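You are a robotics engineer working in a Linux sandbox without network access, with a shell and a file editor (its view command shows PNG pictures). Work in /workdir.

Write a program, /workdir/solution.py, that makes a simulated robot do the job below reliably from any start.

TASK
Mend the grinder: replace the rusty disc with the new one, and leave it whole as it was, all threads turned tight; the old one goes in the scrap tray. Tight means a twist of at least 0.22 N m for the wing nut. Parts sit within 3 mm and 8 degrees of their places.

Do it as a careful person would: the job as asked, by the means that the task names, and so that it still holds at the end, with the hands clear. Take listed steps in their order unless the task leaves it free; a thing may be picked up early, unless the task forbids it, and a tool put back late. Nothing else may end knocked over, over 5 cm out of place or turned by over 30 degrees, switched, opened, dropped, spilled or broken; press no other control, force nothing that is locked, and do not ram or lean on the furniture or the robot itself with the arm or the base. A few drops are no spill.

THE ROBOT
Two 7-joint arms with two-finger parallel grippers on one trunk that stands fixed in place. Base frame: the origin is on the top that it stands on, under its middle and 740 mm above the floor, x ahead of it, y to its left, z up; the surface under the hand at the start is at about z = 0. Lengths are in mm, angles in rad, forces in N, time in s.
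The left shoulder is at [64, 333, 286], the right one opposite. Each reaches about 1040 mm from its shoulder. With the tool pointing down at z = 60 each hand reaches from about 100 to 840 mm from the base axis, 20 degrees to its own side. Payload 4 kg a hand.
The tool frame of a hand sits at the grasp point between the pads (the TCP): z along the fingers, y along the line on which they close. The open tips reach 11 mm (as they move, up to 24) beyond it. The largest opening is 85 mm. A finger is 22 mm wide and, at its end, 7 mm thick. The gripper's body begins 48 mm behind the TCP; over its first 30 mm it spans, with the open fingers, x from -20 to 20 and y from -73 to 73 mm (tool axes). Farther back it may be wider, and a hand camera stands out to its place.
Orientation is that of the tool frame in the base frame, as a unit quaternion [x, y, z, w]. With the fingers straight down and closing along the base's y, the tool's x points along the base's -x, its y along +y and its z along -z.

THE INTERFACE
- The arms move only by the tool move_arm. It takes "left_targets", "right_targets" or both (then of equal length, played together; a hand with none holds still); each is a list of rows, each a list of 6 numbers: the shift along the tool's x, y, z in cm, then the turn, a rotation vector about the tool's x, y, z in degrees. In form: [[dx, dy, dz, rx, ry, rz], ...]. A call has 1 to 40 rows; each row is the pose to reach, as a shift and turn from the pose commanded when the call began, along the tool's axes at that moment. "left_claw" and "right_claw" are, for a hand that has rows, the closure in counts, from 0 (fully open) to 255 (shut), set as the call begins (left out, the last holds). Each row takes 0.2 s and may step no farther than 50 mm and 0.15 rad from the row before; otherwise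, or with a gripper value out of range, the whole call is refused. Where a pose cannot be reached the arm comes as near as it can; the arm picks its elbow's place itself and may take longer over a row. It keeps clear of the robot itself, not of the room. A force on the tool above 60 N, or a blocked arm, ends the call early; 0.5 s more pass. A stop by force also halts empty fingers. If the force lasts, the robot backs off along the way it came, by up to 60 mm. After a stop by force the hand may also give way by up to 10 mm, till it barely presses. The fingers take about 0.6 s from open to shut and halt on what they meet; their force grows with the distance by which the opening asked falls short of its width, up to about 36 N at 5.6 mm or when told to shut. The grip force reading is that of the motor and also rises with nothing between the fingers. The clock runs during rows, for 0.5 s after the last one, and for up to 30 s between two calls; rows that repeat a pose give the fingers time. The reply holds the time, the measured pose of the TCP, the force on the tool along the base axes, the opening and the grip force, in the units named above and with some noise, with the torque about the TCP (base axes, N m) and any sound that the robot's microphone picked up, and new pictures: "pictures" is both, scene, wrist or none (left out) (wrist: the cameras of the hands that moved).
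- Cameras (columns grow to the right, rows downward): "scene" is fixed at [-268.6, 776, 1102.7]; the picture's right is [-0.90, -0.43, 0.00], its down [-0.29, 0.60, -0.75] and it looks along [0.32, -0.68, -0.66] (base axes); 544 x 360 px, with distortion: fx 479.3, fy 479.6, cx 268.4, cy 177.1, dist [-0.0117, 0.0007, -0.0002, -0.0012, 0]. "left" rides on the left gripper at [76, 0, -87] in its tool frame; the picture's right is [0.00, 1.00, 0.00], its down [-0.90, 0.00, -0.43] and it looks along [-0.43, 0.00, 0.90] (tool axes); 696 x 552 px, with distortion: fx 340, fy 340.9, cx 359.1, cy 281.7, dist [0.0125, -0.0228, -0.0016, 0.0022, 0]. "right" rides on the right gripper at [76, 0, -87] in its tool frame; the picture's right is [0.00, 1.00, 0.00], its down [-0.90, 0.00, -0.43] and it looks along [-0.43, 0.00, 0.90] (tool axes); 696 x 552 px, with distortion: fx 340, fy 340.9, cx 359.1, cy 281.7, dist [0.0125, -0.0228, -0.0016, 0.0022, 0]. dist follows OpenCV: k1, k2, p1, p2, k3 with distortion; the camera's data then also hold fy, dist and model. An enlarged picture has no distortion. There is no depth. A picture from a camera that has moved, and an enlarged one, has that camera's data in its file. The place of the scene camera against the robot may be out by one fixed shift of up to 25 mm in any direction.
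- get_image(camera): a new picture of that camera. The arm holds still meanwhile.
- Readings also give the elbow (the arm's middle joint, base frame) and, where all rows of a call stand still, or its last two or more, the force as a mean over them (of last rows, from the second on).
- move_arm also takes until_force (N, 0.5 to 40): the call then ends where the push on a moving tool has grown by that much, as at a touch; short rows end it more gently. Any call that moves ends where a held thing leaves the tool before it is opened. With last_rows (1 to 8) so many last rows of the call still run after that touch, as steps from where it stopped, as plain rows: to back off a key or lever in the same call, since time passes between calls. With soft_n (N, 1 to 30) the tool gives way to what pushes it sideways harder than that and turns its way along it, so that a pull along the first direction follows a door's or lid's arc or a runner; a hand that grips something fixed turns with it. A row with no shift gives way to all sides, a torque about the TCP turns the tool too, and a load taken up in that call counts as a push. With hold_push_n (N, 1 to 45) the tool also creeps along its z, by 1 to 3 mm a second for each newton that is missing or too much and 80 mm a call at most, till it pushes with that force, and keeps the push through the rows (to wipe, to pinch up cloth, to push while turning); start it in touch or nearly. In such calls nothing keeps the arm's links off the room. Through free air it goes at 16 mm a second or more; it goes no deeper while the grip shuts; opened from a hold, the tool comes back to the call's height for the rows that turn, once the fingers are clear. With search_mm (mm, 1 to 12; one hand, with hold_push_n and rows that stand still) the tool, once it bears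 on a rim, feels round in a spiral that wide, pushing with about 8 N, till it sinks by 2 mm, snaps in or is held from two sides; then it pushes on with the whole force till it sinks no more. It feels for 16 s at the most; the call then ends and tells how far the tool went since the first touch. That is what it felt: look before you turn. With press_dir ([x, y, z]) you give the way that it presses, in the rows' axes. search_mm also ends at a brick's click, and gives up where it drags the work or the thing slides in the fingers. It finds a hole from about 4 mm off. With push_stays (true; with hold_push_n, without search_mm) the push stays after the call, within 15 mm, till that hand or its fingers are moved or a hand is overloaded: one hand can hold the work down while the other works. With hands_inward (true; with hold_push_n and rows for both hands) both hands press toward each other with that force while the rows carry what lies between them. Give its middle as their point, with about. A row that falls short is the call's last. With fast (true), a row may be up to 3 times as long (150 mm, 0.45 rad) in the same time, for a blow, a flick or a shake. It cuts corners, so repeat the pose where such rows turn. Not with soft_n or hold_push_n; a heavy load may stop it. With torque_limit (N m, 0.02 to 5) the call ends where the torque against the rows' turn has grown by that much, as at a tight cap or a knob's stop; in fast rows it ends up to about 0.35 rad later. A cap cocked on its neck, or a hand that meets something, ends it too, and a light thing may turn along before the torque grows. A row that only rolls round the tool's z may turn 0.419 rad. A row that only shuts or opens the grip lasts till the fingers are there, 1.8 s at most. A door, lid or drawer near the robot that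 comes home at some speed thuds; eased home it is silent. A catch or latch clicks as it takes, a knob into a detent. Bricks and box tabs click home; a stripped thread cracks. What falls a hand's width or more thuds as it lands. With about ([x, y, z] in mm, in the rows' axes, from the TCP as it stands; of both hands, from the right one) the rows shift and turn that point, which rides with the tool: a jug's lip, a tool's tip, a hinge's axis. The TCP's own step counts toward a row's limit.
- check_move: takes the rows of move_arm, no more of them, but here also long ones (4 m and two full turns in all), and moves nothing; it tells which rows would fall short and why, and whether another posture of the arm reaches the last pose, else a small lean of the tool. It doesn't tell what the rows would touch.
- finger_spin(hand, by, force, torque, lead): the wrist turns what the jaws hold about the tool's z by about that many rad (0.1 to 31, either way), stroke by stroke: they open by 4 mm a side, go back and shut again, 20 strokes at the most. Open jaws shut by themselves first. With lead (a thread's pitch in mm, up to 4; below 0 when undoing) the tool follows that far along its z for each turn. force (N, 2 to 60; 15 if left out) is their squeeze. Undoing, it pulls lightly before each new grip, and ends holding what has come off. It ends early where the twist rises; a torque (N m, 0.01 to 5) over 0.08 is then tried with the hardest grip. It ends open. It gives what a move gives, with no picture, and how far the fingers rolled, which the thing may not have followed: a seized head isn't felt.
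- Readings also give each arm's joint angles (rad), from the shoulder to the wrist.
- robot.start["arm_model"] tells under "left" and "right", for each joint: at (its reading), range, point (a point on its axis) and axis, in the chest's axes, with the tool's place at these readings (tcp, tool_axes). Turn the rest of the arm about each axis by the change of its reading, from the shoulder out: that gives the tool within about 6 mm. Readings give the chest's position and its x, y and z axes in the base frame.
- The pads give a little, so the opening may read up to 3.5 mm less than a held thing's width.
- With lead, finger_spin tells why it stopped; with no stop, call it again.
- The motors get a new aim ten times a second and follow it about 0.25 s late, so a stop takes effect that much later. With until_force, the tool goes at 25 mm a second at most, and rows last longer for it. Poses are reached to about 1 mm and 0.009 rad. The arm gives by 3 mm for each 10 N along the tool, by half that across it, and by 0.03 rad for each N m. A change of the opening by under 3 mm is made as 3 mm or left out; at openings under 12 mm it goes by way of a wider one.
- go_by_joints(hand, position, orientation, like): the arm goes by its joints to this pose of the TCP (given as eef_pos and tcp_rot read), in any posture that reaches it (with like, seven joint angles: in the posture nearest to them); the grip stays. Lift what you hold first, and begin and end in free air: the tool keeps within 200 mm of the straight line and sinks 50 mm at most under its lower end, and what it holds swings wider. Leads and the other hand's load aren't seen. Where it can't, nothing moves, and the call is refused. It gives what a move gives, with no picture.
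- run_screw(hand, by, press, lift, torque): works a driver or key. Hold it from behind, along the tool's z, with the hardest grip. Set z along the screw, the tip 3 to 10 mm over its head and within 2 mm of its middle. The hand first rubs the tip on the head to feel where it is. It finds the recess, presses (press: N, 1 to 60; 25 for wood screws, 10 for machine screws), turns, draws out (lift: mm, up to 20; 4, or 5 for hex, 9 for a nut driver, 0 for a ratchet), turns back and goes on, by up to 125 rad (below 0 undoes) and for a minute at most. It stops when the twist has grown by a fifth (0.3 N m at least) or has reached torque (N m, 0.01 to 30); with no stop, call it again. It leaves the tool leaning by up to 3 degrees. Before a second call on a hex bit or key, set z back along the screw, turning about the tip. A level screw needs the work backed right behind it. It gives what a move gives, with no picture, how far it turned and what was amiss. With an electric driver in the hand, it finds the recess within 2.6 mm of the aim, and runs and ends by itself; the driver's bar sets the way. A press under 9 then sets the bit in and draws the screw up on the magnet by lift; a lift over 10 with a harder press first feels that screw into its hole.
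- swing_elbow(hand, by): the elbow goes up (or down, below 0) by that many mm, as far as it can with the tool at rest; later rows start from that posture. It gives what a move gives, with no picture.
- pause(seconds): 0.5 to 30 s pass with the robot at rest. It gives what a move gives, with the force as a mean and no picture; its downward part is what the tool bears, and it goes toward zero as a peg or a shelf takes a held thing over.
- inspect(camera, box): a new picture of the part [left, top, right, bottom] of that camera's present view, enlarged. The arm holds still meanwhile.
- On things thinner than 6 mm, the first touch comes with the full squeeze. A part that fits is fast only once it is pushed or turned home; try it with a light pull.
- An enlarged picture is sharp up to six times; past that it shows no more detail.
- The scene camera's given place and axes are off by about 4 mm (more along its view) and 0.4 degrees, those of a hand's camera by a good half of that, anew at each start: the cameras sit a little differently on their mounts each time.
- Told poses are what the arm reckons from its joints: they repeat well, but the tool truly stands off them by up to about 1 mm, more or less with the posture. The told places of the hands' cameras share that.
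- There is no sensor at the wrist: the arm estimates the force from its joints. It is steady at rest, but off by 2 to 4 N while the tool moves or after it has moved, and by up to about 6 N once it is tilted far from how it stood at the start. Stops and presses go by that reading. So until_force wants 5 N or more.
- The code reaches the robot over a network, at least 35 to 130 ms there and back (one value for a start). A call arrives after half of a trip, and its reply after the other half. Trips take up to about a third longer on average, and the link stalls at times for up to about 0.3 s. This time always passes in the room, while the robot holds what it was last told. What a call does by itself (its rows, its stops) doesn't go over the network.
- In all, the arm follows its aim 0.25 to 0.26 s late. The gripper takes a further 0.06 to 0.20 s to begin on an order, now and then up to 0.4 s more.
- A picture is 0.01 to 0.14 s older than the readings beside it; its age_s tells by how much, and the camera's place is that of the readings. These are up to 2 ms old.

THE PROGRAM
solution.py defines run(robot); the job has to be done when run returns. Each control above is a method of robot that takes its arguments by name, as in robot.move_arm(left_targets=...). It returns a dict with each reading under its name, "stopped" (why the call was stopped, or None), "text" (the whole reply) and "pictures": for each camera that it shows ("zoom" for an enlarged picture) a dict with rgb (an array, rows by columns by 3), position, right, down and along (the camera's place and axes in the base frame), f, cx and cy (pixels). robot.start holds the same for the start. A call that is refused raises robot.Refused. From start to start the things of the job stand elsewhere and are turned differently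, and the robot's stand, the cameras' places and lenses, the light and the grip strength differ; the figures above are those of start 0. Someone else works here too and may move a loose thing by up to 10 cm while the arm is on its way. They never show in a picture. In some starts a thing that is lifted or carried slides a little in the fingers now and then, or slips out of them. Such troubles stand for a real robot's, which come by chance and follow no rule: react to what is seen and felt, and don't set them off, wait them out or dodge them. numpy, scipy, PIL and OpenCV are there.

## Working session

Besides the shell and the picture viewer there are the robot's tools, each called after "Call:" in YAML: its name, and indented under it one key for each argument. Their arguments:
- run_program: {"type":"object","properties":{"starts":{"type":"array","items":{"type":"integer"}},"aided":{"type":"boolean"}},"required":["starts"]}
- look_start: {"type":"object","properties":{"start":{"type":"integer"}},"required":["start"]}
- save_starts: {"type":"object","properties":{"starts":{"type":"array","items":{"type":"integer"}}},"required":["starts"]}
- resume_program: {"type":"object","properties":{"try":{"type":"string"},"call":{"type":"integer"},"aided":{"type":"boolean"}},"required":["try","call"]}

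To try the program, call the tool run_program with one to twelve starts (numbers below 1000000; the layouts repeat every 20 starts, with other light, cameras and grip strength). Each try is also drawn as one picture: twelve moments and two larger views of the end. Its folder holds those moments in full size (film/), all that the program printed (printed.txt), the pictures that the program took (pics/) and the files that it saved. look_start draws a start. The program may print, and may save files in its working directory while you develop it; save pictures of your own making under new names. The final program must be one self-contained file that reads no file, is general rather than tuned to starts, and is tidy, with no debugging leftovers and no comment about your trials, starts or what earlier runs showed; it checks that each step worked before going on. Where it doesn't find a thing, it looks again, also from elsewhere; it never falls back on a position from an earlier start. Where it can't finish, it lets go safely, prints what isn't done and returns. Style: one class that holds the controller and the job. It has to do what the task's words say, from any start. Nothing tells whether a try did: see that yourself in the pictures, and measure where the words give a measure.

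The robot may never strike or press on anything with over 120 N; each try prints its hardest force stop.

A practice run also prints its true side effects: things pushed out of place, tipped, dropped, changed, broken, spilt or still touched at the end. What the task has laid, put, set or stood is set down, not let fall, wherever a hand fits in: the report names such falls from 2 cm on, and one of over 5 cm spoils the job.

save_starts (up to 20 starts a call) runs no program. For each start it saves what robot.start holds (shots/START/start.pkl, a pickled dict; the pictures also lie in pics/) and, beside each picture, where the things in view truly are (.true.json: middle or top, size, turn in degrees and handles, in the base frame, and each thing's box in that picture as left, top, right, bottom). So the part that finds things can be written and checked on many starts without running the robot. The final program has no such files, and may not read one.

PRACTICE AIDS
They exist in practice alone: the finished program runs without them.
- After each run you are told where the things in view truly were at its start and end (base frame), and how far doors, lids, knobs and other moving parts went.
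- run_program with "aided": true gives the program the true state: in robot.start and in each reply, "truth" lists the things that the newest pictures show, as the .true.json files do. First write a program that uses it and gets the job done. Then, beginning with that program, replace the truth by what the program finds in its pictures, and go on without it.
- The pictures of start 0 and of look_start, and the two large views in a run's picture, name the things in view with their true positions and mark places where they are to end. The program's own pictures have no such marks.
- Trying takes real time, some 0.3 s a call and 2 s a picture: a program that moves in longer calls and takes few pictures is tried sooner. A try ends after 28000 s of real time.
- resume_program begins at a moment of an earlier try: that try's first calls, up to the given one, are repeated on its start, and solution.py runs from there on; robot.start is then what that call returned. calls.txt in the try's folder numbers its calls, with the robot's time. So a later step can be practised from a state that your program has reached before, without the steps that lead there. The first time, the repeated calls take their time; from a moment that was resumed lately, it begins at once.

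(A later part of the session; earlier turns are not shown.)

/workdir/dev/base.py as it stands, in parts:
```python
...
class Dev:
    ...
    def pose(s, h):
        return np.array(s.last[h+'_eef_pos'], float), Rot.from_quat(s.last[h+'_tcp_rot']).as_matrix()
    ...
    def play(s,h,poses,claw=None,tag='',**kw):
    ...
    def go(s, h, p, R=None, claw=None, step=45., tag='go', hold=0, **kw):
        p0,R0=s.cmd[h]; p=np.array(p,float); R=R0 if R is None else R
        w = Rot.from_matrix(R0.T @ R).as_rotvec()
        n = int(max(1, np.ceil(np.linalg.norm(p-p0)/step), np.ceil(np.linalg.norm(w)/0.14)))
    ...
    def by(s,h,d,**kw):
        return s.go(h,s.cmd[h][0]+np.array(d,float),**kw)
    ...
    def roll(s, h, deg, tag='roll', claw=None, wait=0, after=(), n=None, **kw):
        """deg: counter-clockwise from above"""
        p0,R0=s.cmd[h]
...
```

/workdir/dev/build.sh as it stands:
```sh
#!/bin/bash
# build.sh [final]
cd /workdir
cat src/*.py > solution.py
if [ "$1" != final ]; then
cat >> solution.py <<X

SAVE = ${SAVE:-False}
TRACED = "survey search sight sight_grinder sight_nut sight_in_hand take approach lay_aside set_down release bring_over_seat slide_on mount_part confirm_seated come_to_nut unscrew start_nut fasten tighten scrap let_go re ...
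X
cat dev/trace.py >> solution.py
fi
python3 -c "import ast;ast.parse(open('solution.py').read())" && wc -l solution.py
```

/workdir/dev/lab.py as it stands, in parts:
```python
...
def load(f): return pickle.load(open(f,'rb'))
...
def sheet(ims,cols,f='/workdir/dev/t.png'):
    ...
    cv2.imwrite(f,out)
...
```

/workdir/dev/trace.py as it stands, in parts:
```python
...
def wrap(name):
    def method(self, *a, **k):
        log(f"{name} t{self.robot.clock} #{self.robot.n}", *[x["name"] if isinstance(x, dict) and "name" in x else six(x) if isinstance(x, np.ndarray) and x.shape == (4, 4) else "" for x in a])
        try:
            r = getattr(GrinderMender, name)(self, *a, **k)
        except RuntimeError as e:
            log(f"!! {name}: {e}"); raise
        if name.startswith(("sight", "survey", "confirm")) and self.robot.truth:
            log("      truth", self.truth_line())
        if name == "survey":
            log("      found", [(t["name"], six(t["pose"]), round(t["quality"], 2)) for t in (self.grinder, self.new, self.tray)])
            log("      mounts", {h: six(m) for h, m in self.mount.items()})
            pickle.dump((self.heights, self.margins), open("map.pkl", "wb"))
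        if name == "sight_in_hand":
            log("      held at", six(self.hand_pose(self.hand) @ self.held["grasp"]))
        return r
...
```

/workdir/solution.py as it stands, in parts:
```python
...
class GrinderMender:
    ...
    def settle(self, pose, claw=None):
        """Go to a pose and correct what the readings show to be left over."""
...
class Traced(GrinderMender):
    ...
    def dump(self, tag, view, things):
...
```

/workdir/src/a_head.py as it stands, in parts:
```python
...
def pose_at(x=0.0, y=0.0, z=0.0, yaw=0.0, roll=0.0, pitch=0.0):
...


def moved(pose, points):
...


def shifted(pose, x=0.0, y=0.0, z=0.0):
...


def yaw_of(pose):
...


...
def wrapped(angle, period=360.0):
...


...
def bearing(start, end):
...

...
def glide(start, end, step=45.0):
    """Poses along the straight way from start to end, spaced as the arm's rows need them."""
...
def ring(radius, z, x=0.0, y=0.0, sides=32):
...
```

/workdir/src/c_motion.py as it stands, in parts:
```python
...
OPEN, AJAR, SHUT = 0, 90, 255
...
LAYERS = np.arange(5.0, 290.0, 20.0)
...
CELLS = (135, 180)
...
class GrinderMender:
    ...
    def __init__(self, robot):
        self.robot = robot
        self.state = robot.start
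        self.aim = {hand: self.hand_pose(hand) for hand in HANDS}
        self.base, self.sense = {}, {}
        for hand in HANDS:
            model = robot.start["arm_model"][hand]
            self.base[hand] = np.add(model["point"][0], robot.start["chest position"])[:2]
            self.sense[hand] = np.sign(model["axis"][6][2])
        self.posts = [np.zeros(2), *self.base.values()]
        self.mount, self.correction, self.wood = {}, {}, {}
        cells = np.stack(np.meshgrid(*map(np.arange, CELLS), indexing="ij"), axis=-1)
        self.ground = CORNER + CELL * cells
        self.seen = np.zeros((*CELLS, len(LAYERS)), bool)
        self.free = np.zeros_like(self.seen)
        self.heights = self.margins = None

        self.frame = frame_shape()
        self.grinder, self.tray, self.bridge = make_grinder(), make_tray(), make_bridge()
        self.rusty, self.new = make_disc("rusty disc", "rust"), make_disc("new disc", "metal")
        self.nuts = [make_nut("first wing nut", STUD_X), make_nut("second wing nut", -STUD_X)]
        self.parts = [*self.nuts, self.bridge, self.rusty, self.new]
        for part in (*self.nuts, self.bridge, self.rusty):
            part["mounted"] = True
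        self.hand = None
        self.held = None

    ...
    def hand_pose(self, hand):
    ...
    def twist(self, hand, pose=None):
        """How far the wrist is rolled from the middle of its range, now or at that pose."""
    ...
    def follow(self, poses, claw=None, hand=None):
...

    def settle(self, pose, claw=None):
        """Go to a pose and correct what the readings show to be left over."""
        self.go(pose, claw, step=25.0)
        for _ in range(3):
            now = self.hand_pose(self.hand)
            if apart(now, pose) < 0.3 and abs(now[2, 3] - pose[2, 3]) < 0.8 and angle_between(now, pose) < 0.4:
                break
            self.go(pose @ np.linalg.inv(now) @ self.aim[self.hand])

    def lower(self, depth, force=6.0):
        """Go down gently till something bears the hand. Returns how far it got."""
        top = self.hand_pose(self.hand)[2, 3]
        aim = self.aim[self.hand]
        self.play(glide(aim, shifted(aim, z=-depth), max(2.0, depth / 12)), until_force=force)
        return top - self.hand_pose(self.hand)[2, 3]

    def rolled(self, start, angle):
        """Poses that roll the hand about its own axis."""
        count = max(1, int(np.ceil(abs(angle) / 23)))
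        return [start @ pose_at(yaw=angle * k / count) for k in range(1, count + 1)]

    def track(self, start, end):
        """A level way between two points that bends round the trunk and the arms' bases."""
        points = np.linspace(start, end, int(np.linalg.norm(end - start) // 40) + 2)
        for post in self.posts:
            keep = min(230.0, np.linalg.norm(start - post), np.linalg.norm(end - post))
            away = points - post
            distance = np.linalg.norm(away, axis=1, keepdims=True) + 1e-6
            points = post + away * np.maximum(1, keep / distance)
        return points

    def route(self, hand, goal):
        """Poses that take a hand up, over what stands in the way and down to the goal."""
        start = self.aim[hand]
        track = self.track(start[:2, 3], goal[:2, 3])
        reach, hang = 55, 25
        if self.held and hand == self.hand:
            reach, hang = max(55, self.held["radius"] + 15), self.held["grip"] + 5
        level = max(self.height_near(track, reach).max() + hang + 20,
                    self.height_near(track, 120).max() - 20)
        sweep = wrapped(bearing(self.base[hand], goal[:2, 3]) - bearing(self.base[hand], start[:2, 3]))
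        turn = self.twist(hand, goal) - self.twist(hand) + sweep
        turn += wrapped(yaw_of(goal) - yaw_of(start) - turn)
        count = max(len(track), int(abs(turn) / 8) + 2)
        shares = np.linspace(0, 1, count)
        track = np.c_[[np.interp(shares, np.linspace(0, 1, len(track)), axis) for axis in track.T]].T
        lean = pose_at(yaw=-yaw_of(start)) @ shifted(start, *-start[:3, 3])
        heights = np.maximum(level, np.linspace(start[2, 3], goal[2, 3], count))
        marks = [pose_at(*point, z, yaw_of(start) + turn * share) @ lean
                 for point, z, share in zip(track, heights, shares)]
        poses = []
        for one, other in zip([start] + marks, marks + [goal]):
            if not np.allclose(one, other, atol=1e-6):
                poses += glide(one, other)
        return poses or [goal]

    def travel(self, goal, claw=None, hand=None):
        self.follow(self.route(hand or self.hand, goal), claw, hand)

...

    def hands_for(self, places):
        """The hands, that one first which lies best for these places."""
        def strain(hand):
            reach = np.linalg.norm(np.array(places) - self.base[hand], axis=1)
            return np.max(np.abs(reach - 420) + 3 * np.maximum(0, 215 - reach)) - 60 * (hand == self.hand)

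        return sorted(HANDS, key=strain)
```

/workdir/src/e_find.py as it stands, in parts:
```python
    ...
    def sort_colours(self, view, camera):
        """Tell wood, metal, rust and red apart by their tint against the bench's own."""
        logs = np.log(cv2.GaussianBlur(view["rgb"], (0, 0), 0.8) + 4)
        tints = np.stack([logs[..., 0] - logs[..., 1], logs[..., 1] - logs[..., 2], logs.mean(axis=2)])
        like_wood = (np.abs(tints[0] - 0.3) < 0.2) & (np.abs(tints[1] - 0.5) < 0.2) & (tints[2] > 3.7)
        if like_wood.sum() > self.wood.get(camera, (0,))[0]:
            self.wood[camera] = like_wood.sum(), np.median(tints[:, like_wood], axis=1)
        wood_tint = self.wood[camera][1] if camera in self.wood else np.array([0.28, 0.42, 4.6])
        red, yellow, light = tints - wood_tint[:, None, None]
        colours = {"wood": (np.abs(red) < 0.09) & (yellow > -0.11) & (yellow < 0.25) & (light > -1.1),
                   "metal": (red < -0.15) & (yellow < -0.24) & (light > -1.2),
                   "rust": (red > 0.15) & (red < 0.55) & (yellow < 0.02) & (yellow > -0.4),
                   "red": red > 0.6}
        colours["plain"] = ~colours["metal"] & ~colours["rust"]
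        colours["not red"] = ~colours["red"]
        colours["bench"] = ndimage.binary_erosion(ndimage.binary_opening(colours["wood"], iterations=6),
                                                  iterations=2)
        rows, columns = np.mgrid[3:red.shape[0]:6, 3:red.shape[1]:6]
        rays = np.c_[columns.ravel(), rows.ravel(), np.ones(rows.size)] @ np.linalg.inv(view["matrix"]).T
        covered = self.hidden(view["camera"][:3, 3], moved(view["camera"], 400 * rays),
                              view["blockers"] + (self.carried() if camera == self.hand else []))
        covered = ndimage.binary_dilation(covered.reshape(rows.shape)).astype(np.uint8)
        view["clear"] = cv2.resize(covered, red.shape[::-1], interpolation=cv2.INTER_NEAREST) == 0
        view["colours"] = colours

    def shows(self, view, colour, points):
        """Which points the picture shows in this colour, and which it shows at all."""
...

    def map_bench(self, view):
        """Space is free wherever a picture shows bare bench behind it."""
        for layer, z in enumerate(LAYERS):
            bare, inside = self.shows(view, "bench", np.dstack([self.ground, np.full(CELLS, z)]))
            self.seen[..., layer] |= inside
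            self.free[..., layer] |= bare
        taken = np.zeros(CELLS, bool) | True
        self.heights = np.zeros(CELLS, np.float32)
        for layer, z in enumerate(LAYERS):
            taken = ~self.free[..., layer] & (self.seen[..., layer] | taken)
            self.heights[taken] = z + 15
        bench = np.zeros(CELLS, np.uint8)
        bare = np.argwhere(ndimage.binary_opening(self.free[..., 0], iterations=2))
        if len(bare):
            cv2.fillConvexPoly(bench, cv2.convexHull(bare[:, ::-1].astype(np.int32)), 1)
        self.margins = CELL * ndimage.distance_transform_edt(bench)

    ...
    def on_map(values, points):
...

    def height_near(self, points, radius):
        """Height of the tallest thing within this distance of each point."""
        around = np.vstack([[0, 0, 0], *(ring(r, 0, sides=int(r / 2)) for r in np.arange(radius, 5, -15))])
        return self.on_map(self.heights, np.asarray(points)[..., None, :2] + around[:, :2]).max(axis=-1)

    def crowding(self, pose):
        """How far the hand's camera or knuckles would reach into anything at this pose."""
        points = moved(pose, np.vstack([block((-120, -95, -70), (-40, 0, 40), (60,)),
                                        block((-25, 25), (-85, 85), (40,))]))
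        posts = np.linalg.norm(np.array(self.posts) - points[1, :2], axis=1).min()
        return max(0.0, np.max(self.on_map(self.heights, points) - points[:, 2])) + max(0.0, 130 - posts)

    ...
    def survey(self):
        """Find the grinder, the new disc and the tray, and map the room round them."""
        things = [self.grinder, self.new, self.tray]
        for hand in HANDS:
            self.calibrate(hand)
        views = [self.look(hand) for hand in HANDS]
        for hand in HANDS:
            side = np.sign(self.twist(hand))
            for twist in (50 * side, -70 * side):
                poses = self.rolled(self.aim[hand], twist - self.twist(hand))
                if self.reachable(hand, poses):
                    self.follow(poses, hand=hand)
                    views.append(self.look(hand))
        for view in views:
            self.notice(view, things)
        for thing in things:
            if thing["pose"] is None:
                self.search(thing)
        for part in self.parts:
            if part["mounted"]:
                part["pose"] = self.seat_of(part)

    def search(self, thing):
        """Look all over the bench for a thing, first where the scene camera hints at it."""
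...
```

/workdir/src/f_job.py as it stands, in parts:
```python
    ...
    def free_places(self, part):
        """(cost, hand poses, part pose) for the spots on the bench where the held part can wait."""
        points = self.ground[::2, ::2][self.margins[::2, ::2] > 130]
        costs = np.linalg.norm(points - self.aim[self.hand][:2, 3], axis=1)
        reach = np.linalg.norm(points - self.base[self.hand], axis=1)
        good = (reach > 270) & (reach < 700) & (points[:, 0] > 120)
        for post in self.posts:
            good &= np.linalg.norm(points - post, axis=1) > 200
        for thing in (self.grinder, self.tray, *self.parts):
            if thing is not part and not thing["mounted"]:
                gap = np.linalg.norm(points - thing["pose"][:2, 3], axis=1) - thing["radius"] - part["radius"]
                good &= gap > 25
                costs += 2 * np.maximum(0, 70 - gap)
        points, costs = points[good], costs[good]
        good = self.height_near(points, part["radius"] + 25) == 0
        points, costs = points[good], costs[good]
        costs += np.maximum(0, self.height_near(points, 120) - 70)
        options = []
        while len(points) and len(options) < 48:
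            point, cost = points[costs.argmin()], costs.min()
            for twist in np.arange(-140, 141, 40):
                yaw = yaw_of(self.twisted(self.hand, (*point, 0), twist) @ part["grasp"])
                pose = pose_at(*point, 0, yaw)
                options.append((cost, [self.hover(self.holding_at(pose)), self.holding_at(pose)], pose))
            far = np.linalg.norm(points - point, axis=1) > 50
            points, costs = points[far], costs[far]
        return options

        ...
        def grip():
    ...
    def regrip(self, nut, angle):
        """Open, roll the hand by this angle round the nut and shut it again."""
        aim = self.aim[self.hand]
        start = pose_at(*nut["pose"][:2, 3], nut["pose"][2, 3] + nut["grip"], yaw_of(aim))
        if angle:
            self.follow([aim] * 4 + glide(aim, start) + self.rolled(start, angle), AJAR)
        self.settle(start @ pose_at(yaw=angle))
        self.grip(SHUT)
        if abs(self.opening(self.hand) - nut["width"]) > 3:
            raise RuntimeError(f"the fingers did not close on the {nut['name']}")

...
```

```bash
cd /workdir && grep -n "slipped" runs/008_start10/log.txt | head -2; n=$(grep -n "slipped" runs/008_start10/log.txt | head -1 | cut -d: -f1); sed -n "$((n-22)),$((n+14))p" runs/008_start10/log.txt | cut -c1-480 | sed 's/new disc.*rusty/…/'; cd dev; cat > map.py <<'E'
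from lab import *
ims=[]
for r in sys.argv[1:]:
    h,m=load(f'/workdir/runs/{r}/map.pkl')
    im=cv2.applyColorMap((h*255/300).astype(np.uint8),cv2.COLORMAP_TURBO); im[m==0]//=3
    im=cv2.resize(im[::-1,::-1],None,fx=4,fy=4,interpolation=cv2.INTER_NEAREST)
    for x,y in ((0,0),(60,330),(60,-330)): cv2.circle(im,(int((890-y)*.4),int((940-x)*.4)),18,(255,255,255),1)
    ims.append(im)
sheet(ims,2)
E
python3 map.py 008_start1 008_start10
```

```text
144:!! lay_aside: the first wing nut slipped out of the fingers
145:!! remove_nut: the first wing nut slipped out of the fingers
   #101 t155.9 l 1  (308.8 -82.3 173.9 | r-0.0 p0.2 y80.9) F[-1.9, -0.1, 1.3] Tz-0.07 o55.1 j7 0.20 el[301, 207, 608] 
   #102 t157.3 l 1 {'left_claw': 255} (309.2 -82.6 173.7 | r-0.1 p0.1 y81.0) F[1.8, -0.5, 1.7] Tz-0.06 o15.6 j7 0.20 el[301, 206, 608] 
   #103 t160.3 l 8  (308.7 -83.8 174.0 | r0.2 p-0.1 y-98.9) F[1.2, -0.3, -0.3] Tz-0.04 o15.6 j7 -1.62 el[2, -15, 519] 
   #104 t161.3 l 2  (308.7 -83.8 174.0 | r0.2 p-0.1 y-98.9) F[2.4, -1.6, -6.2] Tz-0.02 o15.6 j7 -1.62 el[2, -15, 519] 
   #105 t162.1 l 1  (308.7 -83.7 174.0 | r0.4 p-0.0 y-99.0) F[0.0, -1.5, -0.2] Tz0.0 o15.6 j7 -1.62 el[2, -15, 520] 
   #106 t166.4 l 13 {'left_claw': 90} (308.8 -83.4 173.6 | r0.1 p0.1 y81.1) F[-2.1, 1.9, 1.0] Tz0.08 o55.1 j7 0.20 el[302, 206, 607] 
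   #107 t167.2 l 1  (308.9 -83.3 173.4 | r-0.0 p0.2 y81.0) F[-1.8, 1.6, 0.9] Tz0.14 o55.1 j7 0.20 el[302, 206, 607] 
   #108 t168.0 l 1  (307.8 -83.1 174.3 | r0.0 p0.0 y80.9) F[-1.6, 0.5, 1.1] Tz0.11 o55.1 j7 0.20 el[301, 206, 608] 
   #109 t168.8 l 1  (308.5 -83.3 172.9 | r0.3 p-0.2 y81.5) F[-2.7, 0.4, 1.9] Tz0.14 o55.1 j7 0.20 el[302, 204, 606] 
   #110 t169.6 l 1  (308.6 -83.0 174.4 | r-0.2 p0.3 y80.8) F[-1.2, 1.3, 1.4] Tz0.07 o55.1 j7 0.20 el[300, 207, 609] 
   #111 t171.1 l 1 {'left_claw': 255} (309.4 -83.1 174.2 | r-0.3 p0.3 y80.9) F[2.1, -0.3, 1.2] Tz0.09 o15.6 j7 0.20 el[300, 207, 609] 
   #112 t173.9 l 8  (308.6 -83.9 174.9 | r0.4 p0.1 y-98.6) F[1.9, 5.0, 1.7] Tz-0.07 o15.6 j7 -1.63 el[2, -15, 519] 
   #113 t174.9 l 2  (307.8 -84.2 177.9 | r0.3 p-0.2 y-98.8) F[0.0, 0.6, -0.8] Tz-0.1 o15.6 j7 -1.63 el[2, -13, 522] 
   #114 t176.4 l 5  (308.7 -83.0 202.9 | r0.3 p-0.1 y-98.9) F[0.7, 2.0, -0.5] Tz-0.14 o15.6 j7 -1.66 el[4, -5, 535] 
sight_in_hand t176.4 #114  
      #115 support 0.64 at (1.1 0.4 -26.7 | r1.3 p1.3 y1.0)
      truth … disc [361.0, -134.0, 114.0] y-45.0 t0 [100.0, 128.0]; scrap tray [194.0, 39.0, 20.0] y-18.0 t0 [0.0, 40.0]; leaflet [738.0, -102.0, 133.0] y-41.0 t0 [0.0, 265.0]
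      held at (309.0 -84.2 176.2 | r1.6 p1.2 y-97.9)
lay_aside t176.4 #115
   #116 check left_targets 18 left hand would fall short: row 10, 11, 12, 13 (row 10: joint 6 at its end (1 is at the shoulder); short by 31.0 mm and 0.122 rad; another posture of the arm reaches the last pose)
   #117 check left_targets 22 left hand would fall short: row 14, 15, 16, 17, 18 (row 14: joint 6, 7 at its end (1 is at the shoulder); short by 3.0 mm and 1.379 rad; another posture of the arm reaches the last pose)
   #119 t182.5 l 32  (415.9 73.0 351.2 | r0.3 p-0.0 y91.0) F[-1.4, -0.3, 1.1] Tz-0.01 o0.0 j7 1.20 el[125, 188, 677] heard: thud / stopped in row 26 (left hand): the held thing left the tool; the commanded pose is now the measured one
!! lay_aside: the first wing nut slipped out of the fingers
!! remove_nut: the first wing nut slipped out of the fingers
let_go t182.5 #119
   #120 t183.7 l 1 {'left_claw': 90} (416.0 73.1 351.4 | r0.3 p-0.0 y91.0) F[-1.0, -0.5, 0.7] Tz-0.03 o55.5 j7 1.20 el[125, 189, 677] 
   #121 t184.9 l 3  (415.5 73.2 411.8 | r0.3 p0.2 y90.9) F[-0.1, 3.2, 0.4] Tz-0.11 o55.5 j7 1.18 el[130, 195, 678] 
remove_nut t184.9 #121 first wing nut
remove_nut t184.9 #121 second wing nut
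unscrew t184.9 #121 second wing nut
come_to_nut t184.9 #121 second wing nut
   #123 t186.6 l 5  (336.4 170.3 419.9 | r0.4 p0.1 y82.5) F[0.4, -0.1, 0.1] Tz0.04 o55.5 j7 1.19 el[68, 329, 707] 
   #124 check right_targets 23 right hand would fall short: row 21, 22, 23 (row 21: joint 6, 7 at its end (1 is at the shoulder); short by 1.0 mm and 0.524 rad; another posture of the arm reaches the last pose)
   #125 check right_targets 23 right hand would fall short: row 20, 21 (row 20: joint 6, 7 at its end (1 is at the shoulder); short by 2.0 mm and 0.471 rad; another posture of the arm reaches the last pose)
   #126 check right_targets 20 right hand would fall short: row 20 (row 20: joint 6, 7 at its end (1 is at the shoulder); short by 1.0 mm and 0.279 rad; another posture of the arm reaches the last pose)
   #127 check right_targets 23 right hand would fall short: row 23 (row 23: joint 6, 7 at its end (1 is at the shoulder); short by 1.0 mm and 0.192 rad; another posture of the arm reaches the last pose)
   #128 check right_targets 23 right hand would fall short: row 19, 20 (row 19: joint 6, 7 at its end (1 is at the shoulder); short by 1.0 mm and 0.419 rad; another posture of the arm reaches the last pose)
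```

View /workdir/dev/t.png

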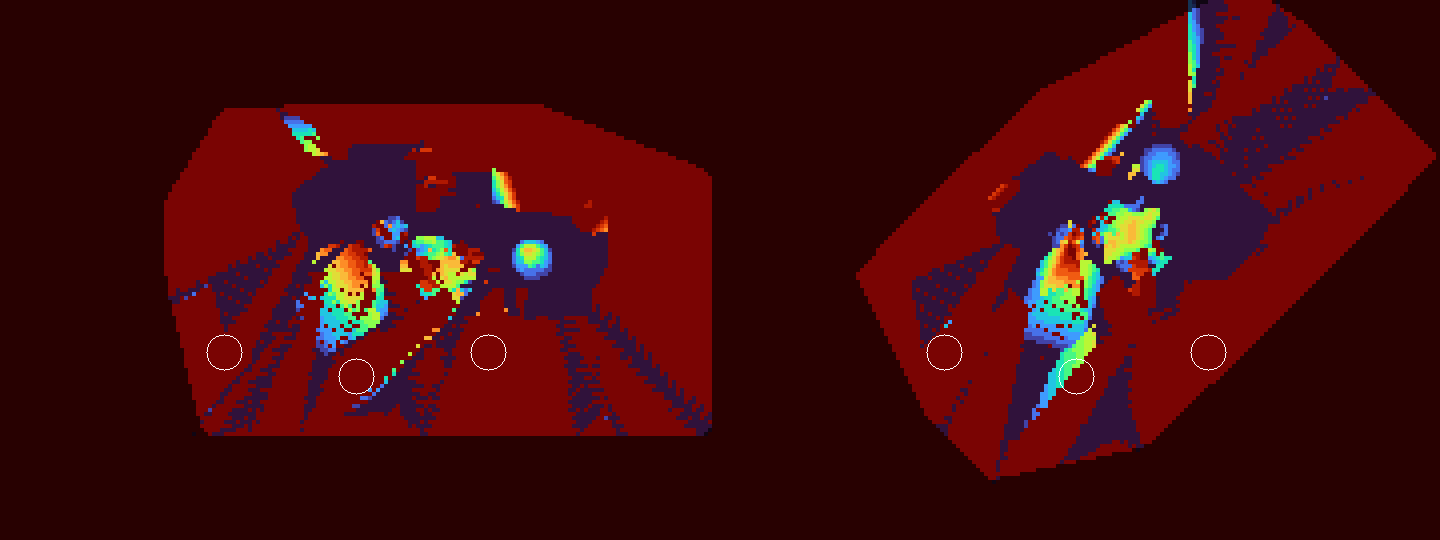

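```bash
cd /workdir
cat dev/base.py > solution.py && cat >> solution.py <<'E'
def run(robot):
    d=Dev(robot); d.quiet=True; rec=[]
    def J(tag,h):
        rec.append((tag,h,d.last[h+'_joint angles'],d.last[h+'_elbow'],d.pose(h),d.last['clock']))
    d.go('right',[336,-490,420])
    h='left'
    d.go(h,[309,-83,260]); J('at',h)
    for k in range(11): d.roll(h,22.5); J('ccw',h)
    for k in range(8): d.roll(h,-22.5); J('cw',h)
    d.roll(h,90); J('mid',h)
    d.last=robot.swing_elbow(hand=h,by=200); J('swing',h); print(d.last['text'][-300:])
    d.play(h,[d.cmd[h]]*10); J('still',h)
    d.by(h,[0,0,-10]); J('down',h)
    d.roll(h,90); J('+90',h)
    d.roll(h,-180); J('-180',h)
    d.roll(h,180); J('+180',h)
    d.roll(h,-180,n=30); J('-180slow',h)
    d.roll(h,180,n=30); J('+180slow',h)
    d.roll(h,-180,torque_limit=1.0); J('-180tq',h)
    d.roll(h,90); J('mid',h)
    try:
        d.last=robot.finger_spin(hand=h,by=3.0); J('spin',h); print(d.last['text'][-400:])
    except robot.Refused as e: print(e)
    pickle.dump((robot.start['arm_model'],rec),open('rec.pkl','wb'))
E
```

```text
(no output)
```

Call:
run_program:
  starts: [10]
  aided: true

```text
start 10: the program ran to its end; ended at 57 s after 33 calls; force stops 0; side effects: none; picture: runs/009_start10/film.png
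truly, at the start (base frame, mm): new disc middle [536.0, -207.0, 14.0], turned 148.0 degrees; pressure bridge middle [361.0, -134.0, 153.0], turned -45.0 degrees; wing nut middle [310.0, -83.0, 152.0], turned -45.0 degrees; wing nut middle [412.0, -185.0, 152.0], turned -45.0 degrees; rusty disc middle [361.0, -134.0, 114.0], turned -45.0 degrees; scrap tray top [194.0, 39.0, 4.0], turned -18.0 degrees; leaflet middle [738.0, -102.0, 133.0], turned -41.0 degrees
truly, at the end (base frame, mm): new disc middle [536.0, -207.0, 14.0], turned 148.0 degrees; pressure bridge middle [361.0, -134.0, 153.0], turned -45.0 degrees; wing nut middle [310.0, -83.0, 152.0], turned -45.0 degrees; wing nut middle [412.0, -185.0, 152.0], turned -45.0 degrees; rusty disc middle [361.0, -134.0, 114.0], turned -45.0 degrees; scrap tray top [194.0, 39.0, 4.0], turned -18.0 degrees; scrap tray middle [194.0, 39.0, 20.0], turned -18.0 degrees
 [-0.2, 0.5, -1.7]
right_torque: [0.06, -0.06, 0.15]
right_opening: 85.1
right_finger_force: 0.2
right_joint angles: [1.667, -0.81, 0.949, 1.508, 0.726, 2.049, 2.632]
right_elbow: [96.8, -629.0, 580.0]
chest position: [0.2, -0.0, 285.7]
chest axes: [[1.0, 0.0, 0.0], [0.0, 1.0, 0.0], [0.0, 0.0, 1.0]]
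1.6]
right_mean force: [-0.1, 0.58, -1.52]
right_torque: [0.08, -0.03, 0.14]
right_opening: 85.1
right_finger_force: 0.0
right_joint angles: [1.667, -0.81, 0.949, 1.508, 0.726, 2.049, 2.632]
right_elbow: [96.8, -629.0, 580.0]
chest position: [0.2, -0.0, 285.7]
chest axes: [[1.0, 0.0, 0.0], [0.0, 1.0, 0.0], [0.0, 0.0, 1.0]]
fingers rolled: 0.0
strokes: 0
stopped: the jaws are shut, and hold nothing
```

```bash
cd /workdir/dev && cat > ik.py <<'E'
from lab import *
model,rec=load('/workdir/runs/009_start10/rec.pkl')
for tag,h,q,el,(p,R),t in rec:
    print(f'{tag:9s} t{t:5.1f} yaw {np.degrees(np.arctan2(-R[1,0],-R[0,0])):6.1f}',np.round(np.degrees(q)).astype(int),np.round(el).astype(int))
E
python3 ik.py
```

```text
at        t  4.1 yaw   -0.1 [ 48  27 -17  81   8  73 114] [190 192 662]
ccw       t  5.0 yaw   22.4 [ 60  26   2  82  -1  72 100] [155 174 665]
ccw       t  5.9 yaw   45.0 [72 26 20 82 -9 73 84] [125 154 662]
ccw       t  6.8 yaw   67.4 [ 83  28  38  83 -18  75  69] [ 92 128 654]
ccw       t  7.6 yaw   90.0 [ 92  33  56  83 -28  78  56] [ 59  96 636]
ccw       t  8.6 yaw  112.3 [ 99  40  74  84 -39  85  43] [ 28  55 603]
ccw       t  9.6 yaw  134.7 [101  50  89  83 -50  94  29] [  9   9 554]
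ccw       t 10.6 yaw  157.4 [101  54  96  84 -54  98  10] [  6  -9 529]
ccw       t 11.6 yaw -179.9 [101  58 101  84 -58 103 -10] [  6 -25 505]
ccw       t 12.8 yaw -157.6 [100  61 106  84 -62 107 -30] [  9 -39 482]
ccw       t 13.8 yaw -135.0 [ 99  65 111  84 -65 111 -51] [ 15 -51 458]
ccw       t 14.7 yaw -112.6 [ 98  68 115  84 -69 116 -71] [ 23 -61 439]
cw        t 15.7 yaw -135.4 [100  59 102  84 -59 104 -54] [  7 -29 499]
cw        t 16.5 yaw -158.0 [101  49  88  83 -49  93 -39] [ 11  13 559]
cw        t 17.4 yaw  179.8 [ 98  39  72  83 -38  84 -26] [ 32  59 607]
cw        t 18.4 yaw  157.5 [ 92  32  55  83 -27  78 -13] [ 62  99 638]
cw        t 19.2 yaw  134.7 [ 82  28  37  83 -17  75   1] [ 95 130 655]
cw        t 20.1 yaw  112.2 [71 26 19 82 -9 73 17] [127 155 663]
cw        t 21.0 yaw   89.8 [59 26  1 82  0 72 32] [158 175 665]
cw        t 21.9 yaw   67.3 [ 48  27 -17  81   8  73  47] [191 194 662]
mid       t 23.7 yaw  157.2 [ 91  32  55  83 -27  78 -12] [ 63 100 638]
swing     t 25.8 yaw  157.5 [ 70  26  18  83  -8  73 -29] [128 157 663]
still     t 28.4 yaw  157.5 [ 70  26  18  83  -8  73 -29] [128 157 663]
down      t 29.2 yaw  157.5 [ 70  27  18  83  -8  71 -29] [129 154 662]
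+90       t 31.1 yaw -112.4 [101  48  87  85 -48  91 -85] [  9  15 560]
-180      t 33.9 yaw   67.0 [ 27  36 -55  82  30  77  29] [282 224 628]
+180      t 36.9 yaw -112.4 [101  48  87  85 -48  91 -85] [  8  15 560]
-180slow  t 43.5 yaw   67.2 [ 85  30  42  84 -20  74  72] [ 84 119 649]
+180slow  t 50.1 yaw -112.7 [101  48  86  85 -48  90 -85] [ 10  16 562]
-180tq    t 52.9 yaw   67.2 [ 28  36 -55  82  30  77  29] [282 224 627]
mid       t 54.6 yaw  157.6 [ 70  26  17  84  -8  71 -30] [131 155 662]
spin      t 57.3 yaw  157.5 [ 70  26  17  84  -8  71 -30] [131 155 662]
```

```bash
cd /workdir && cat dev/base.py > solution.py && cat >> solution.py <<'E'
def run(robot):
    d=Dev(robot); d.quiet=True; rec=[]
    def J(tag,h):
        rec.append((tag,h,d.last[h+'_joint angles'],d.last[h+'_elbow'],d.pose(h),d.last['clock']))
    h='right'
    d.go(h,[300,-330,420]); J('at',h)
    d.roll(h,-100,n=13); J('r',h); d.roll(h,-100,n=13); J('r',h)
    for P in ([412,-185,260],[225,-239,200]):
        d.go(h,P); J('at',h)
        d.last=robot.swing_elbow(hand=h,by=200); J('swing',h)
        d.roll(h,90,n=12); J('+90',h)
        for n in (30,22,18,15,12):
            d.roll(h,-180,n=n); J(f'-180/{n}',h)
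            d.roll(h,180,n=n); J(f'+180/{n}',h)
        d.roll(h,-90,n=12); J('-90',h)
    pickle.dump((robot.start['arm_model'],rec),open('rec.pkl','wb'))
E
```

```text
(no output)
```

Call:
run_program:
  starts: [10]

```text
start 10: the program ran to its end; ended at 115 s after 31 calls; force stops 0; side effects: none; picture: runs/010_start10/film.png
truly, at the start (base frame, mm): new disc middle [536.0, -207.0, 14.0], turned 148.0 degrees; pressure bridge middle [361.0, -134.0, 153.0], turned -45.0 degrees; wing nut middle [310.0, -83.0, 152.0], turned -45.0 degrees; wing nut middle [412.0, -185.0, 152.0], turned -45.0 degrees; rusty disc middle [361.0, -134.0, 114.0], turned -45.0 degrees; scrap tray top [194.0, 39.0, 4.0], turned -18.0 degrees; leaflet middle [738.0, -102.0, 133.0], turned -41.0 degrees
truly, at the end (base frame, mm): new disc middle [536.0, -207.0, 14.0], turned 148.0 degrees; pressure bridge middle [361.0, -134.0, 153.0], turned -45.0 degrees; wing nut middle [310.0, -83.0, 152.0], turned -45.0 degrees; wing nut middle [412.0, -185.0, 152.0], turned -45.0 degrees; rusty disc middle [361.0, -134.0, 114.0], turned -45.0 degrees; scrap tray top [194.0, 39.0, 4.0], turned -18.0 degrees; scrap tray middle [194.0, 39.0, 20.0], turned -18.0 degrees; leaflet middle [738.0, -102.0, 133.0], turned -41.0 degrees
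```

```bash
cd /workdir/dev && sed -i "s#runs/009_start10#runs/$(ls ../runs | tail -1)#" ik.py && python3 ik.py
```

```text
at        t  1.2 yaw   -0.1 [104 -37  47  96  28 109 127] [ 126 -573  623]
r         t  4.4 yaw -100.2 [ 66 -19  44  96  13  98  58] [  14 -452  686]
r         t  7.6 yaw  159.9 [ 38 -13  28  95   6  96 -30] [  -7 -390  697]
at        t  9.4 yaw  159.9 [ 43  13  27 102  -7  67 -35] [ 136 -266  695]
swing     t 10.3 yaw  159.9 [ 43  13  27 102  -7  67 -35] [ 135 -267  695]
+90       t 13.2 yaw -109.8 [ 31  13  11 101  -3  67  51] [ 144 -286  696]
-180/30   t 19.9 yaw   69.6 [  55   14   41  102  -10   67 -121] [ 128 -244  692]
+180/30   t 26.4 yaw -109.9 [ 32  12  12 102  -3  66  51] [ 142 -286  696]
-180/22   t 31.5 yaw   69.9 [  54   14   40  102  -10   67 -121] [ 128 -247  693]
+180/22   t 36.5 yaw -110.1 [ 30  12  10 102  -3  66  50] [ 142 -288  696]
-180/18   t 40.7 yaw   69.8 [  55   14   41  102  -10   67 -121] [ 127 -246  693]
+180/18   t 44.9 yaw -110.1 [ 31  12  11 102  -3  66  50] [ 142 -287  696]
-180/15   t 48.5 yaw   69.6 [  55   14   41  102  -10   67 -121] [ 128 -245  692]
+180/15   t 52.2 yaw -110.0 [ 20  13  -3 101   0  66  47] [ 149 -303  696]
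-180/12   t 55.4 yaw   69.8 [ 79  36  92 103 -36  81 -90] [119 -85 623]
+180/12   t 58.5 yaw -110.0 [  3  14 -24 100   6  66  41] [ 161 -330  694]
-90       t 61.5 yaw  160.1 [ 15  13  -9 101   2  66 -44] [ 153 -311  696]
at        t 63.3 yaw  160.2 [ 15  -8 -11 136  -2  52 -45] [   2 -351  702]
swing     t 64.2 yaw  160.2 [ 15  -8 -11 136  -2  52 -45] [   3 -351  702]
+90       t 67.2 yaw -110.1 [ 26  -8  -2 136  -1  52  42] [   8 -362  702]
-180/30   t 73.8 yaw   69.8 [   0   -9  -24  136   -4   52 -132] [  -5 -336  701]
+180/30   t 80.4 yaw -110.1 [ 24  -8  -4 136  -1  52  42] [   7 -360  702]
-180/22   t 85.4 yaw   70.0 [   2   -8  -23  135   -4   52 -132] [  -3 -338  702]
+180/22   t 90.3 yaw -110.1 [ 25  -8  -3 136  -1  52  42] [   9 -360  702]
-180/18   t 94.5 yaw   69.6 [   3   -8  -21  136   -4   52 -132] [  -4 -339  702]
+180/18   t 98.7 yaw -109.9 [ 27  -8  -2 136   0  52  42] [   8 -362  702]
-180/15   t102.3 yaw   69.5 [ -26  -11  -45  135  -10   53 -123] [ -20 -299  698]
+180/15   t106.0 yaw -110.0 [  8  -8 -18 135  -3  52  46] [   1 -344  702]
-180/12   t109.1 yaw   69.7 [-75 -40 -57 135 -35  73 -74] [-20 -65 603]
+180/12   t112.2 yaw -109.8 [  6  -8 -19 136  -4  52  48] [  -4 -342  702]
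-90       t115.2 yaw  159.7 [ -7  -9 -30 135  -6  53 -39] [  -9 -328  701]
```

```bash
cd /workdir
python3 - <<'E'
def sub(f,a,b,n=1):
    s=open(f).read(); assert s.count(a)>=1,(f,a); open(f,'w').write(s.replace(a,b))
def between(f,a,b,new):
    s=open(f).read(); i=s.index(a); j=s.index(b,i); open(f,'w').write(s[:i]+new+s[j:])
c='src/c_motion.py'; e='src/e_find.py'; f='src/f_job.py'
between(c,'    def settle(','    def lower(','''    def settle(self, pose, claw=None):
        """Go to a pose and correct what the readings show to be left over at the finger tips."""
        self.go(pose, claw, step=25.0)
        for _ in range(3):
            miss = moved(pose, [0, 0, -25]) - moved(self.hand_pose(self.hand), [0, 0, -25])
            if np.linalg.norm(miss * [1, 1, 0.4]) < 0.55:
                break
            self.go(shifted(self.aim[self.hand], *0.7 * miss))

''')
sub(c,'abs(angle) / 23','abs(angle) / 10.01')
between(c,'    def route(','    def travel(','''    def route(self, hand, goal):
        """Poses that take a hand to the goal, no higher than what stands in the way calls for."""
        start = self.aim[hand]
        sweep = wrapped(bearing(self.base[hand], goal[:2, 3]) - bearing(self.base[hand], start[:2, 3]))
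        turn = self.twist(hand, goal) - self.twist(hand) + sweep
        turn += wrapped(yaw_of(goal) - yaw_of(start) - turn)
        track = self.track(start[:2, 3], goal[:2, 3], int(abs(turn) / 7.9) + 2)
        reach, hang = 55, 25
        if self.held and hand == self.hand:
            reach, hang = max(55, self.held["radius"] + 15), self.held["grip"] + 5
        levels = np.maximum(self.height_near(track, reach) + hang + 15, self.height_near(track, 120) - 25)
        levels = np.maximum(levels, min(start[2, 3], goal[2, 3]))
        levels[[0, -1]] = np.maximum(levels[[0, -1]], [start[2, 3], goal[2, 3]])
        heights = np.max(levels - 1.2 * np.linalg.norm(track[:, None] - track, axis=2), axis=1)
        lean = pose_at(yaw=-yaw_of(start)) @ shifted(start, *-start[:3, 3])
        marks = [pose_at(*point, z, yaw_of(start) + turn * share) @ lean
                 for point, z, share in zip(track, heights, np.linspace(0, 1, len(track)))]
        poses = []
        for one, other in zip([start] + marks, marks + [goal]):
            if not np.allclose(one, other, atol=1e-6):
                poses += glide(one, other)
        return poses or [goal]

''')
sub(c,'''    def track(self, start, end):''','''    def track(self, start, end, count=2):''')
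sub(c,'''int(np.linalg.norm(end - start) // 40) + 2)''','''max(count, int(np.linalg.norm(end - start) // 28) + 2))''')
between(c,'    def hands_for(','\n\n        return sorted','''    def hands_for(self, places):
        """The hands, that one first which lies best for these places."""
        def strain(hand):
            reach = np.linalg.norm(np.array(places) - self.base[hand], axis=1)
            awkward = np.maximum(0, reach - 560) + 4 * np.maximum(0, 225 - reach)
            return np.max(0.2 * reach + awkward) - 60 * (hand == self.hand)''')
sub(c,'self.heights = self.margins = None','self.heights = self.margins = self.open_above = None')
between(e,'    def map_bench(','        bench = np.zeros','''    def map_bench(self, view):
        """Space is free wherever a picture shows bench behind it or, higher up, floor or tray."""
        for layer, z in enumerate(LAYERS):
            bare, inside = self.shows(view, "bench" if z < 90 else "low",
                                      np.dstack([self.ground, np.full(CELLS, z)]))
            self.seen[..., layer] |= inside
            self.free[..., layer] |= bare
        lowest = np.where(self.free.any(axis=2), LAYERS[self.free.argmax(axis=2)], LAYERS[-1])
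        self.heights = lowest - LAYERS[0]
        self.open_above = self.free[..., 0] & ~np.any(self.seen & ~self.free, axis=2)
''')
between(e,'        colours["bench"]','        rows, columns','''        for name, mask in (("bench", colours["wood"]), ("low", ~colours["metal"] & (light > -1.1))):
            colours[name] = ndimage.binary_erosion(ndimage.binary_opening(mask, iterations=6), iterations=2)
''')
between(e,'    def height_near(','    def crowding','''    def near(self, values, points, radius):
        """The map's values within this distance of each point."""
        around = np.vstack([[0, 0, 0], *(ring(r, 0, sides=int(r / 2)) for r in np.arange(radius, 5, -15))])
        return self.on_map(values, np.asarray(points)[..., None, :2] + around[:, :2])

    def height_near(self, points, radius):
        return self.near(self.heights, points, radius).max(axis=-1)

''')
sub(e,'''                self.search(thing)
        for part''','''                self.search(thing)
        self.hand = None
        self.hand = self.hands_for([thing["pose"][:2, 3] for thing in things])[0]
        for part''')
sub(f,'''        good = self.height_near(points, part["radius"] + 25) == 0
''','''        good = (self.height_near(points, part["radius"] + 25) == 0) & self.near(self.open_above, points, 35).all(axis=1)
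''')
sub(f,'''        if angle:
            self.follow([aim] * 4 + glide(aim, start) + self.rolled(start, angle), AJAR)
        self.settle(start @ pose_at(yaw=angle))
        self.grip(SHUT)
''','''        self.follow([aim] * 4 + glide(aim, start) + self.rolled(start, angle), AJAR)
        self.grip(SHUT)
''')
sub('dev/trace.py','(self.heights, self.margins)','(self.heights, self.margins, self.open_above)')
sub('dev/map.py','h,m=load','h,m,o=load')
sub('dev/map.py','im[m==0]//=3','im[m==0]//=3; im[o]=(120,120,120)')
E
SAVE=True dev/build.sh
```

```text
1434 solution.py
```

Call:
run_program:
  starts: [1,10,8,3]
  aided: true

```text
start 1: the program ran to its end; ended at 1119 s after 726 calls; force stops 0; side effects: none; picture: runs/011_start1/film.png
truly, at the start (base frame, mm): new disc middle [299.0, -436.0, 14.0], turned -5.0 degrees; pressure bridge middle [260.0, -200.0, 153.0], turned -90.0 degrees; wing nut middle [260.0, -128.0, 152.0], turned -90.0 degrees; wing nut middle [260.0, -272.0, 152.0], turned -90.0 degrees; rusty disc middle [260.0, -200.0, 114.0], turned -90.0 degrees; scrap tray top [181.0, 36.0, 4.0], turned -57.0 degrees; scrubbing brush middle [610.0, 103.0, 42.0], turned -84.0 degrees; leaflet middle [527.0, -554.0, 133.0], turned -93.0 degrees
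truly, at the end (base frame, mm): new disc middle [260.0, -200.0, 114.0], turned 0.0 degrees; pressure bridge middle [439.0, 142.0, 23.0], turned -109.0 degrees; wing nut middle [440.0, -19.0, 11.0], turned -119.0 degrees; wing nut middle [239.0, -580.0, 11.0], turned 153.0 degrees; rusty disc middle [180.0, 37.0, 18.0], turned -48.0 degrees; scrap tray top [181.0, 36.0, 4.0], turned -57.0 degrees
the new disc is not where it was
the bridge is not where it was
the bridge is not where it was
the bridge is not where it was
the bridge is not where it was
the bridge is not where it was
Not done: put the bridge back; turn the first wing nut tight; turn the second wing nut tight.
t 1119.3 calls 726 real 1003

start 10: the program ran to its end; ended at 841 s after 415 calls; force stops 0; side effects: none; picture: runs/011_start10/film.png
truly, at the start (base frame, mm): new disc middle [536.0, -207.0, 14.0], turned 148.0 degrees; pressure bridge middle [361.0, -134.0, 153.0], turned -45.0 degrees; wing nut middle [310.0, -83.0, 152.0], turned -45.0 degrees; wing nut middle [412.0, -185.0, 152.0], turned -45.0 degrees; rusty disc middle [361.0, -134.0, 114.0], turned -45.0 degrees; scrap tray top [194.0, 39.0, 4.0], turned -18.0 degrees; leaflet middle [738.0, -102.0, 133.0], turned -41.0 degrees
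truly, at the end (base frame, mm): new disc middle [361.0, -134.0, 114.0], turned 135.0 degrees; pressure bridge middle [361.0, -135.0, 153.0], turned -45.0 degrees; wing nut middle [310.0, -83.0, 152.0], turned 114.0 degrees; wing nut middle [412.0, -185.0, 152.0], turned 66.0 degrees; rusty disc middle [193.0, 38.0, 18.0], turned -19.0 degrees; scrap tray top [194.0, 39.0, 4.0], turned -18.0 degrees; scrubbing brush middle [393.0, 327.0, 42.0], turned -39.0 degrees; leaflet middle [738.0, -102.0, 133.0], turned -41.0 degrees; noodle bowl middle [177.0, 488.0, 43.0], turned -45.0 degrees; scrap tray middle [194.0, 39.0, 20.0], turned -18.0 degrees
The grinder is mended.
t 841.4 calls 415 real 834

start 8: the program ran to its end; ended at 1069 s after 689 calls; force stops 0; side effects: none; picture: runs/011_start8/film.png
truly, at the start (base frame, mm): new disc middle [61.0, -199.0, 14.0], turned -88.0 degrees; pressure bridge middle [260.0, -50.0, 153.0], turned -90.0 degrees; wing nut middle [260.0, 22.0, 152.0], turned -90.0 degrees; wing nut middle [260.0, -122.0, 152.0], turned -90.0 degrees; rusty disc middle [260.0, -50.0, 114.0], turned -90.0 degrees; scrap tray top [206.0, 196.0, 4.0], turned -98.0 degrees
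truly, at the end (base frame, mm): new disc middle [260.0, -50.0, 114.0], turned -179.0 degrees; pressure bridge middle [500.0, -20.0, 23.0], turned -58.0 degrees; wing nut middle [421.0, 161.0, 11.0], turned -22.0 degrees; wing nut middle [279.0, -259.0, 11.0], turned 7.0 degrees; rusty disc middle [205.0, 195.0, 18.0], turned -44.0 degrees; scrap tray top [206.0, 196.0, 4.0], turned -98.0 degrees
the bridge is not where it was
the bridge is not where it was
the bridge is not where it was
the bridge is not where it was
the bridge is not where it was
Not done: put the bridge back; turn the first wing nut tight; turn the second wing nut tight.
t 1069.0 calls 689 real 1010

start 3: the program ran to its end; ended at 870 s after 553 calls; force stops 0; side effects: none; picture: runs/011_start3/film.png
truly, at the start (base frame, mm): new disc middle [180.0, 195.0, 14.0], turned 142.0 degrees; pressure bridge middle [361.0, 276.0, 153.0], turned -135.0 degrees; wing nut middle [412.0, 327.0, 152.0], turned -135.0 degrees; wing nut middle [310.0, 225.0, 152.0], turned -135.0 degrees; rusty disc middle [361.0, 276.0, 114.0], turned -135.0 degrees; scrap tray top [531.0, 448.0, 4.0], turned -114.0 degrees; leaflet middle [237.0, -75.0, 133.0], turned -143.0 degrees
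truly, at the end (base frame, mm): new disc middle [361.0, 275.0, 114.0], turned 135.0 degrees; pressure bridge middle [359.0, 660.0, 23.0], turned -112.0 degrees; wing nut middle [320.0, 501.0, 11.0], turned -136.0 degrees; wing nut middle [520.0, 100.0, 11.0], turned 167.0 degrees; rusty disc middle [529.0, 448.0, 18.0], turned -105.0 degrees; scrap tray top [531.0, 448.0, 4.0], turned -114.0 degrees; leaflet middle [237.0, -75.0, 133.0], turned -143.0 degrees
the bridge is not where it was
the bridge is not where it was
the bridge is not where it was
the bridge is not where it was
the bridge is not where it was
Not done: put the bridge back; turn the first wing nut tight; turn the second wing nut tight.
t 870.4 calls 553 real 800
```

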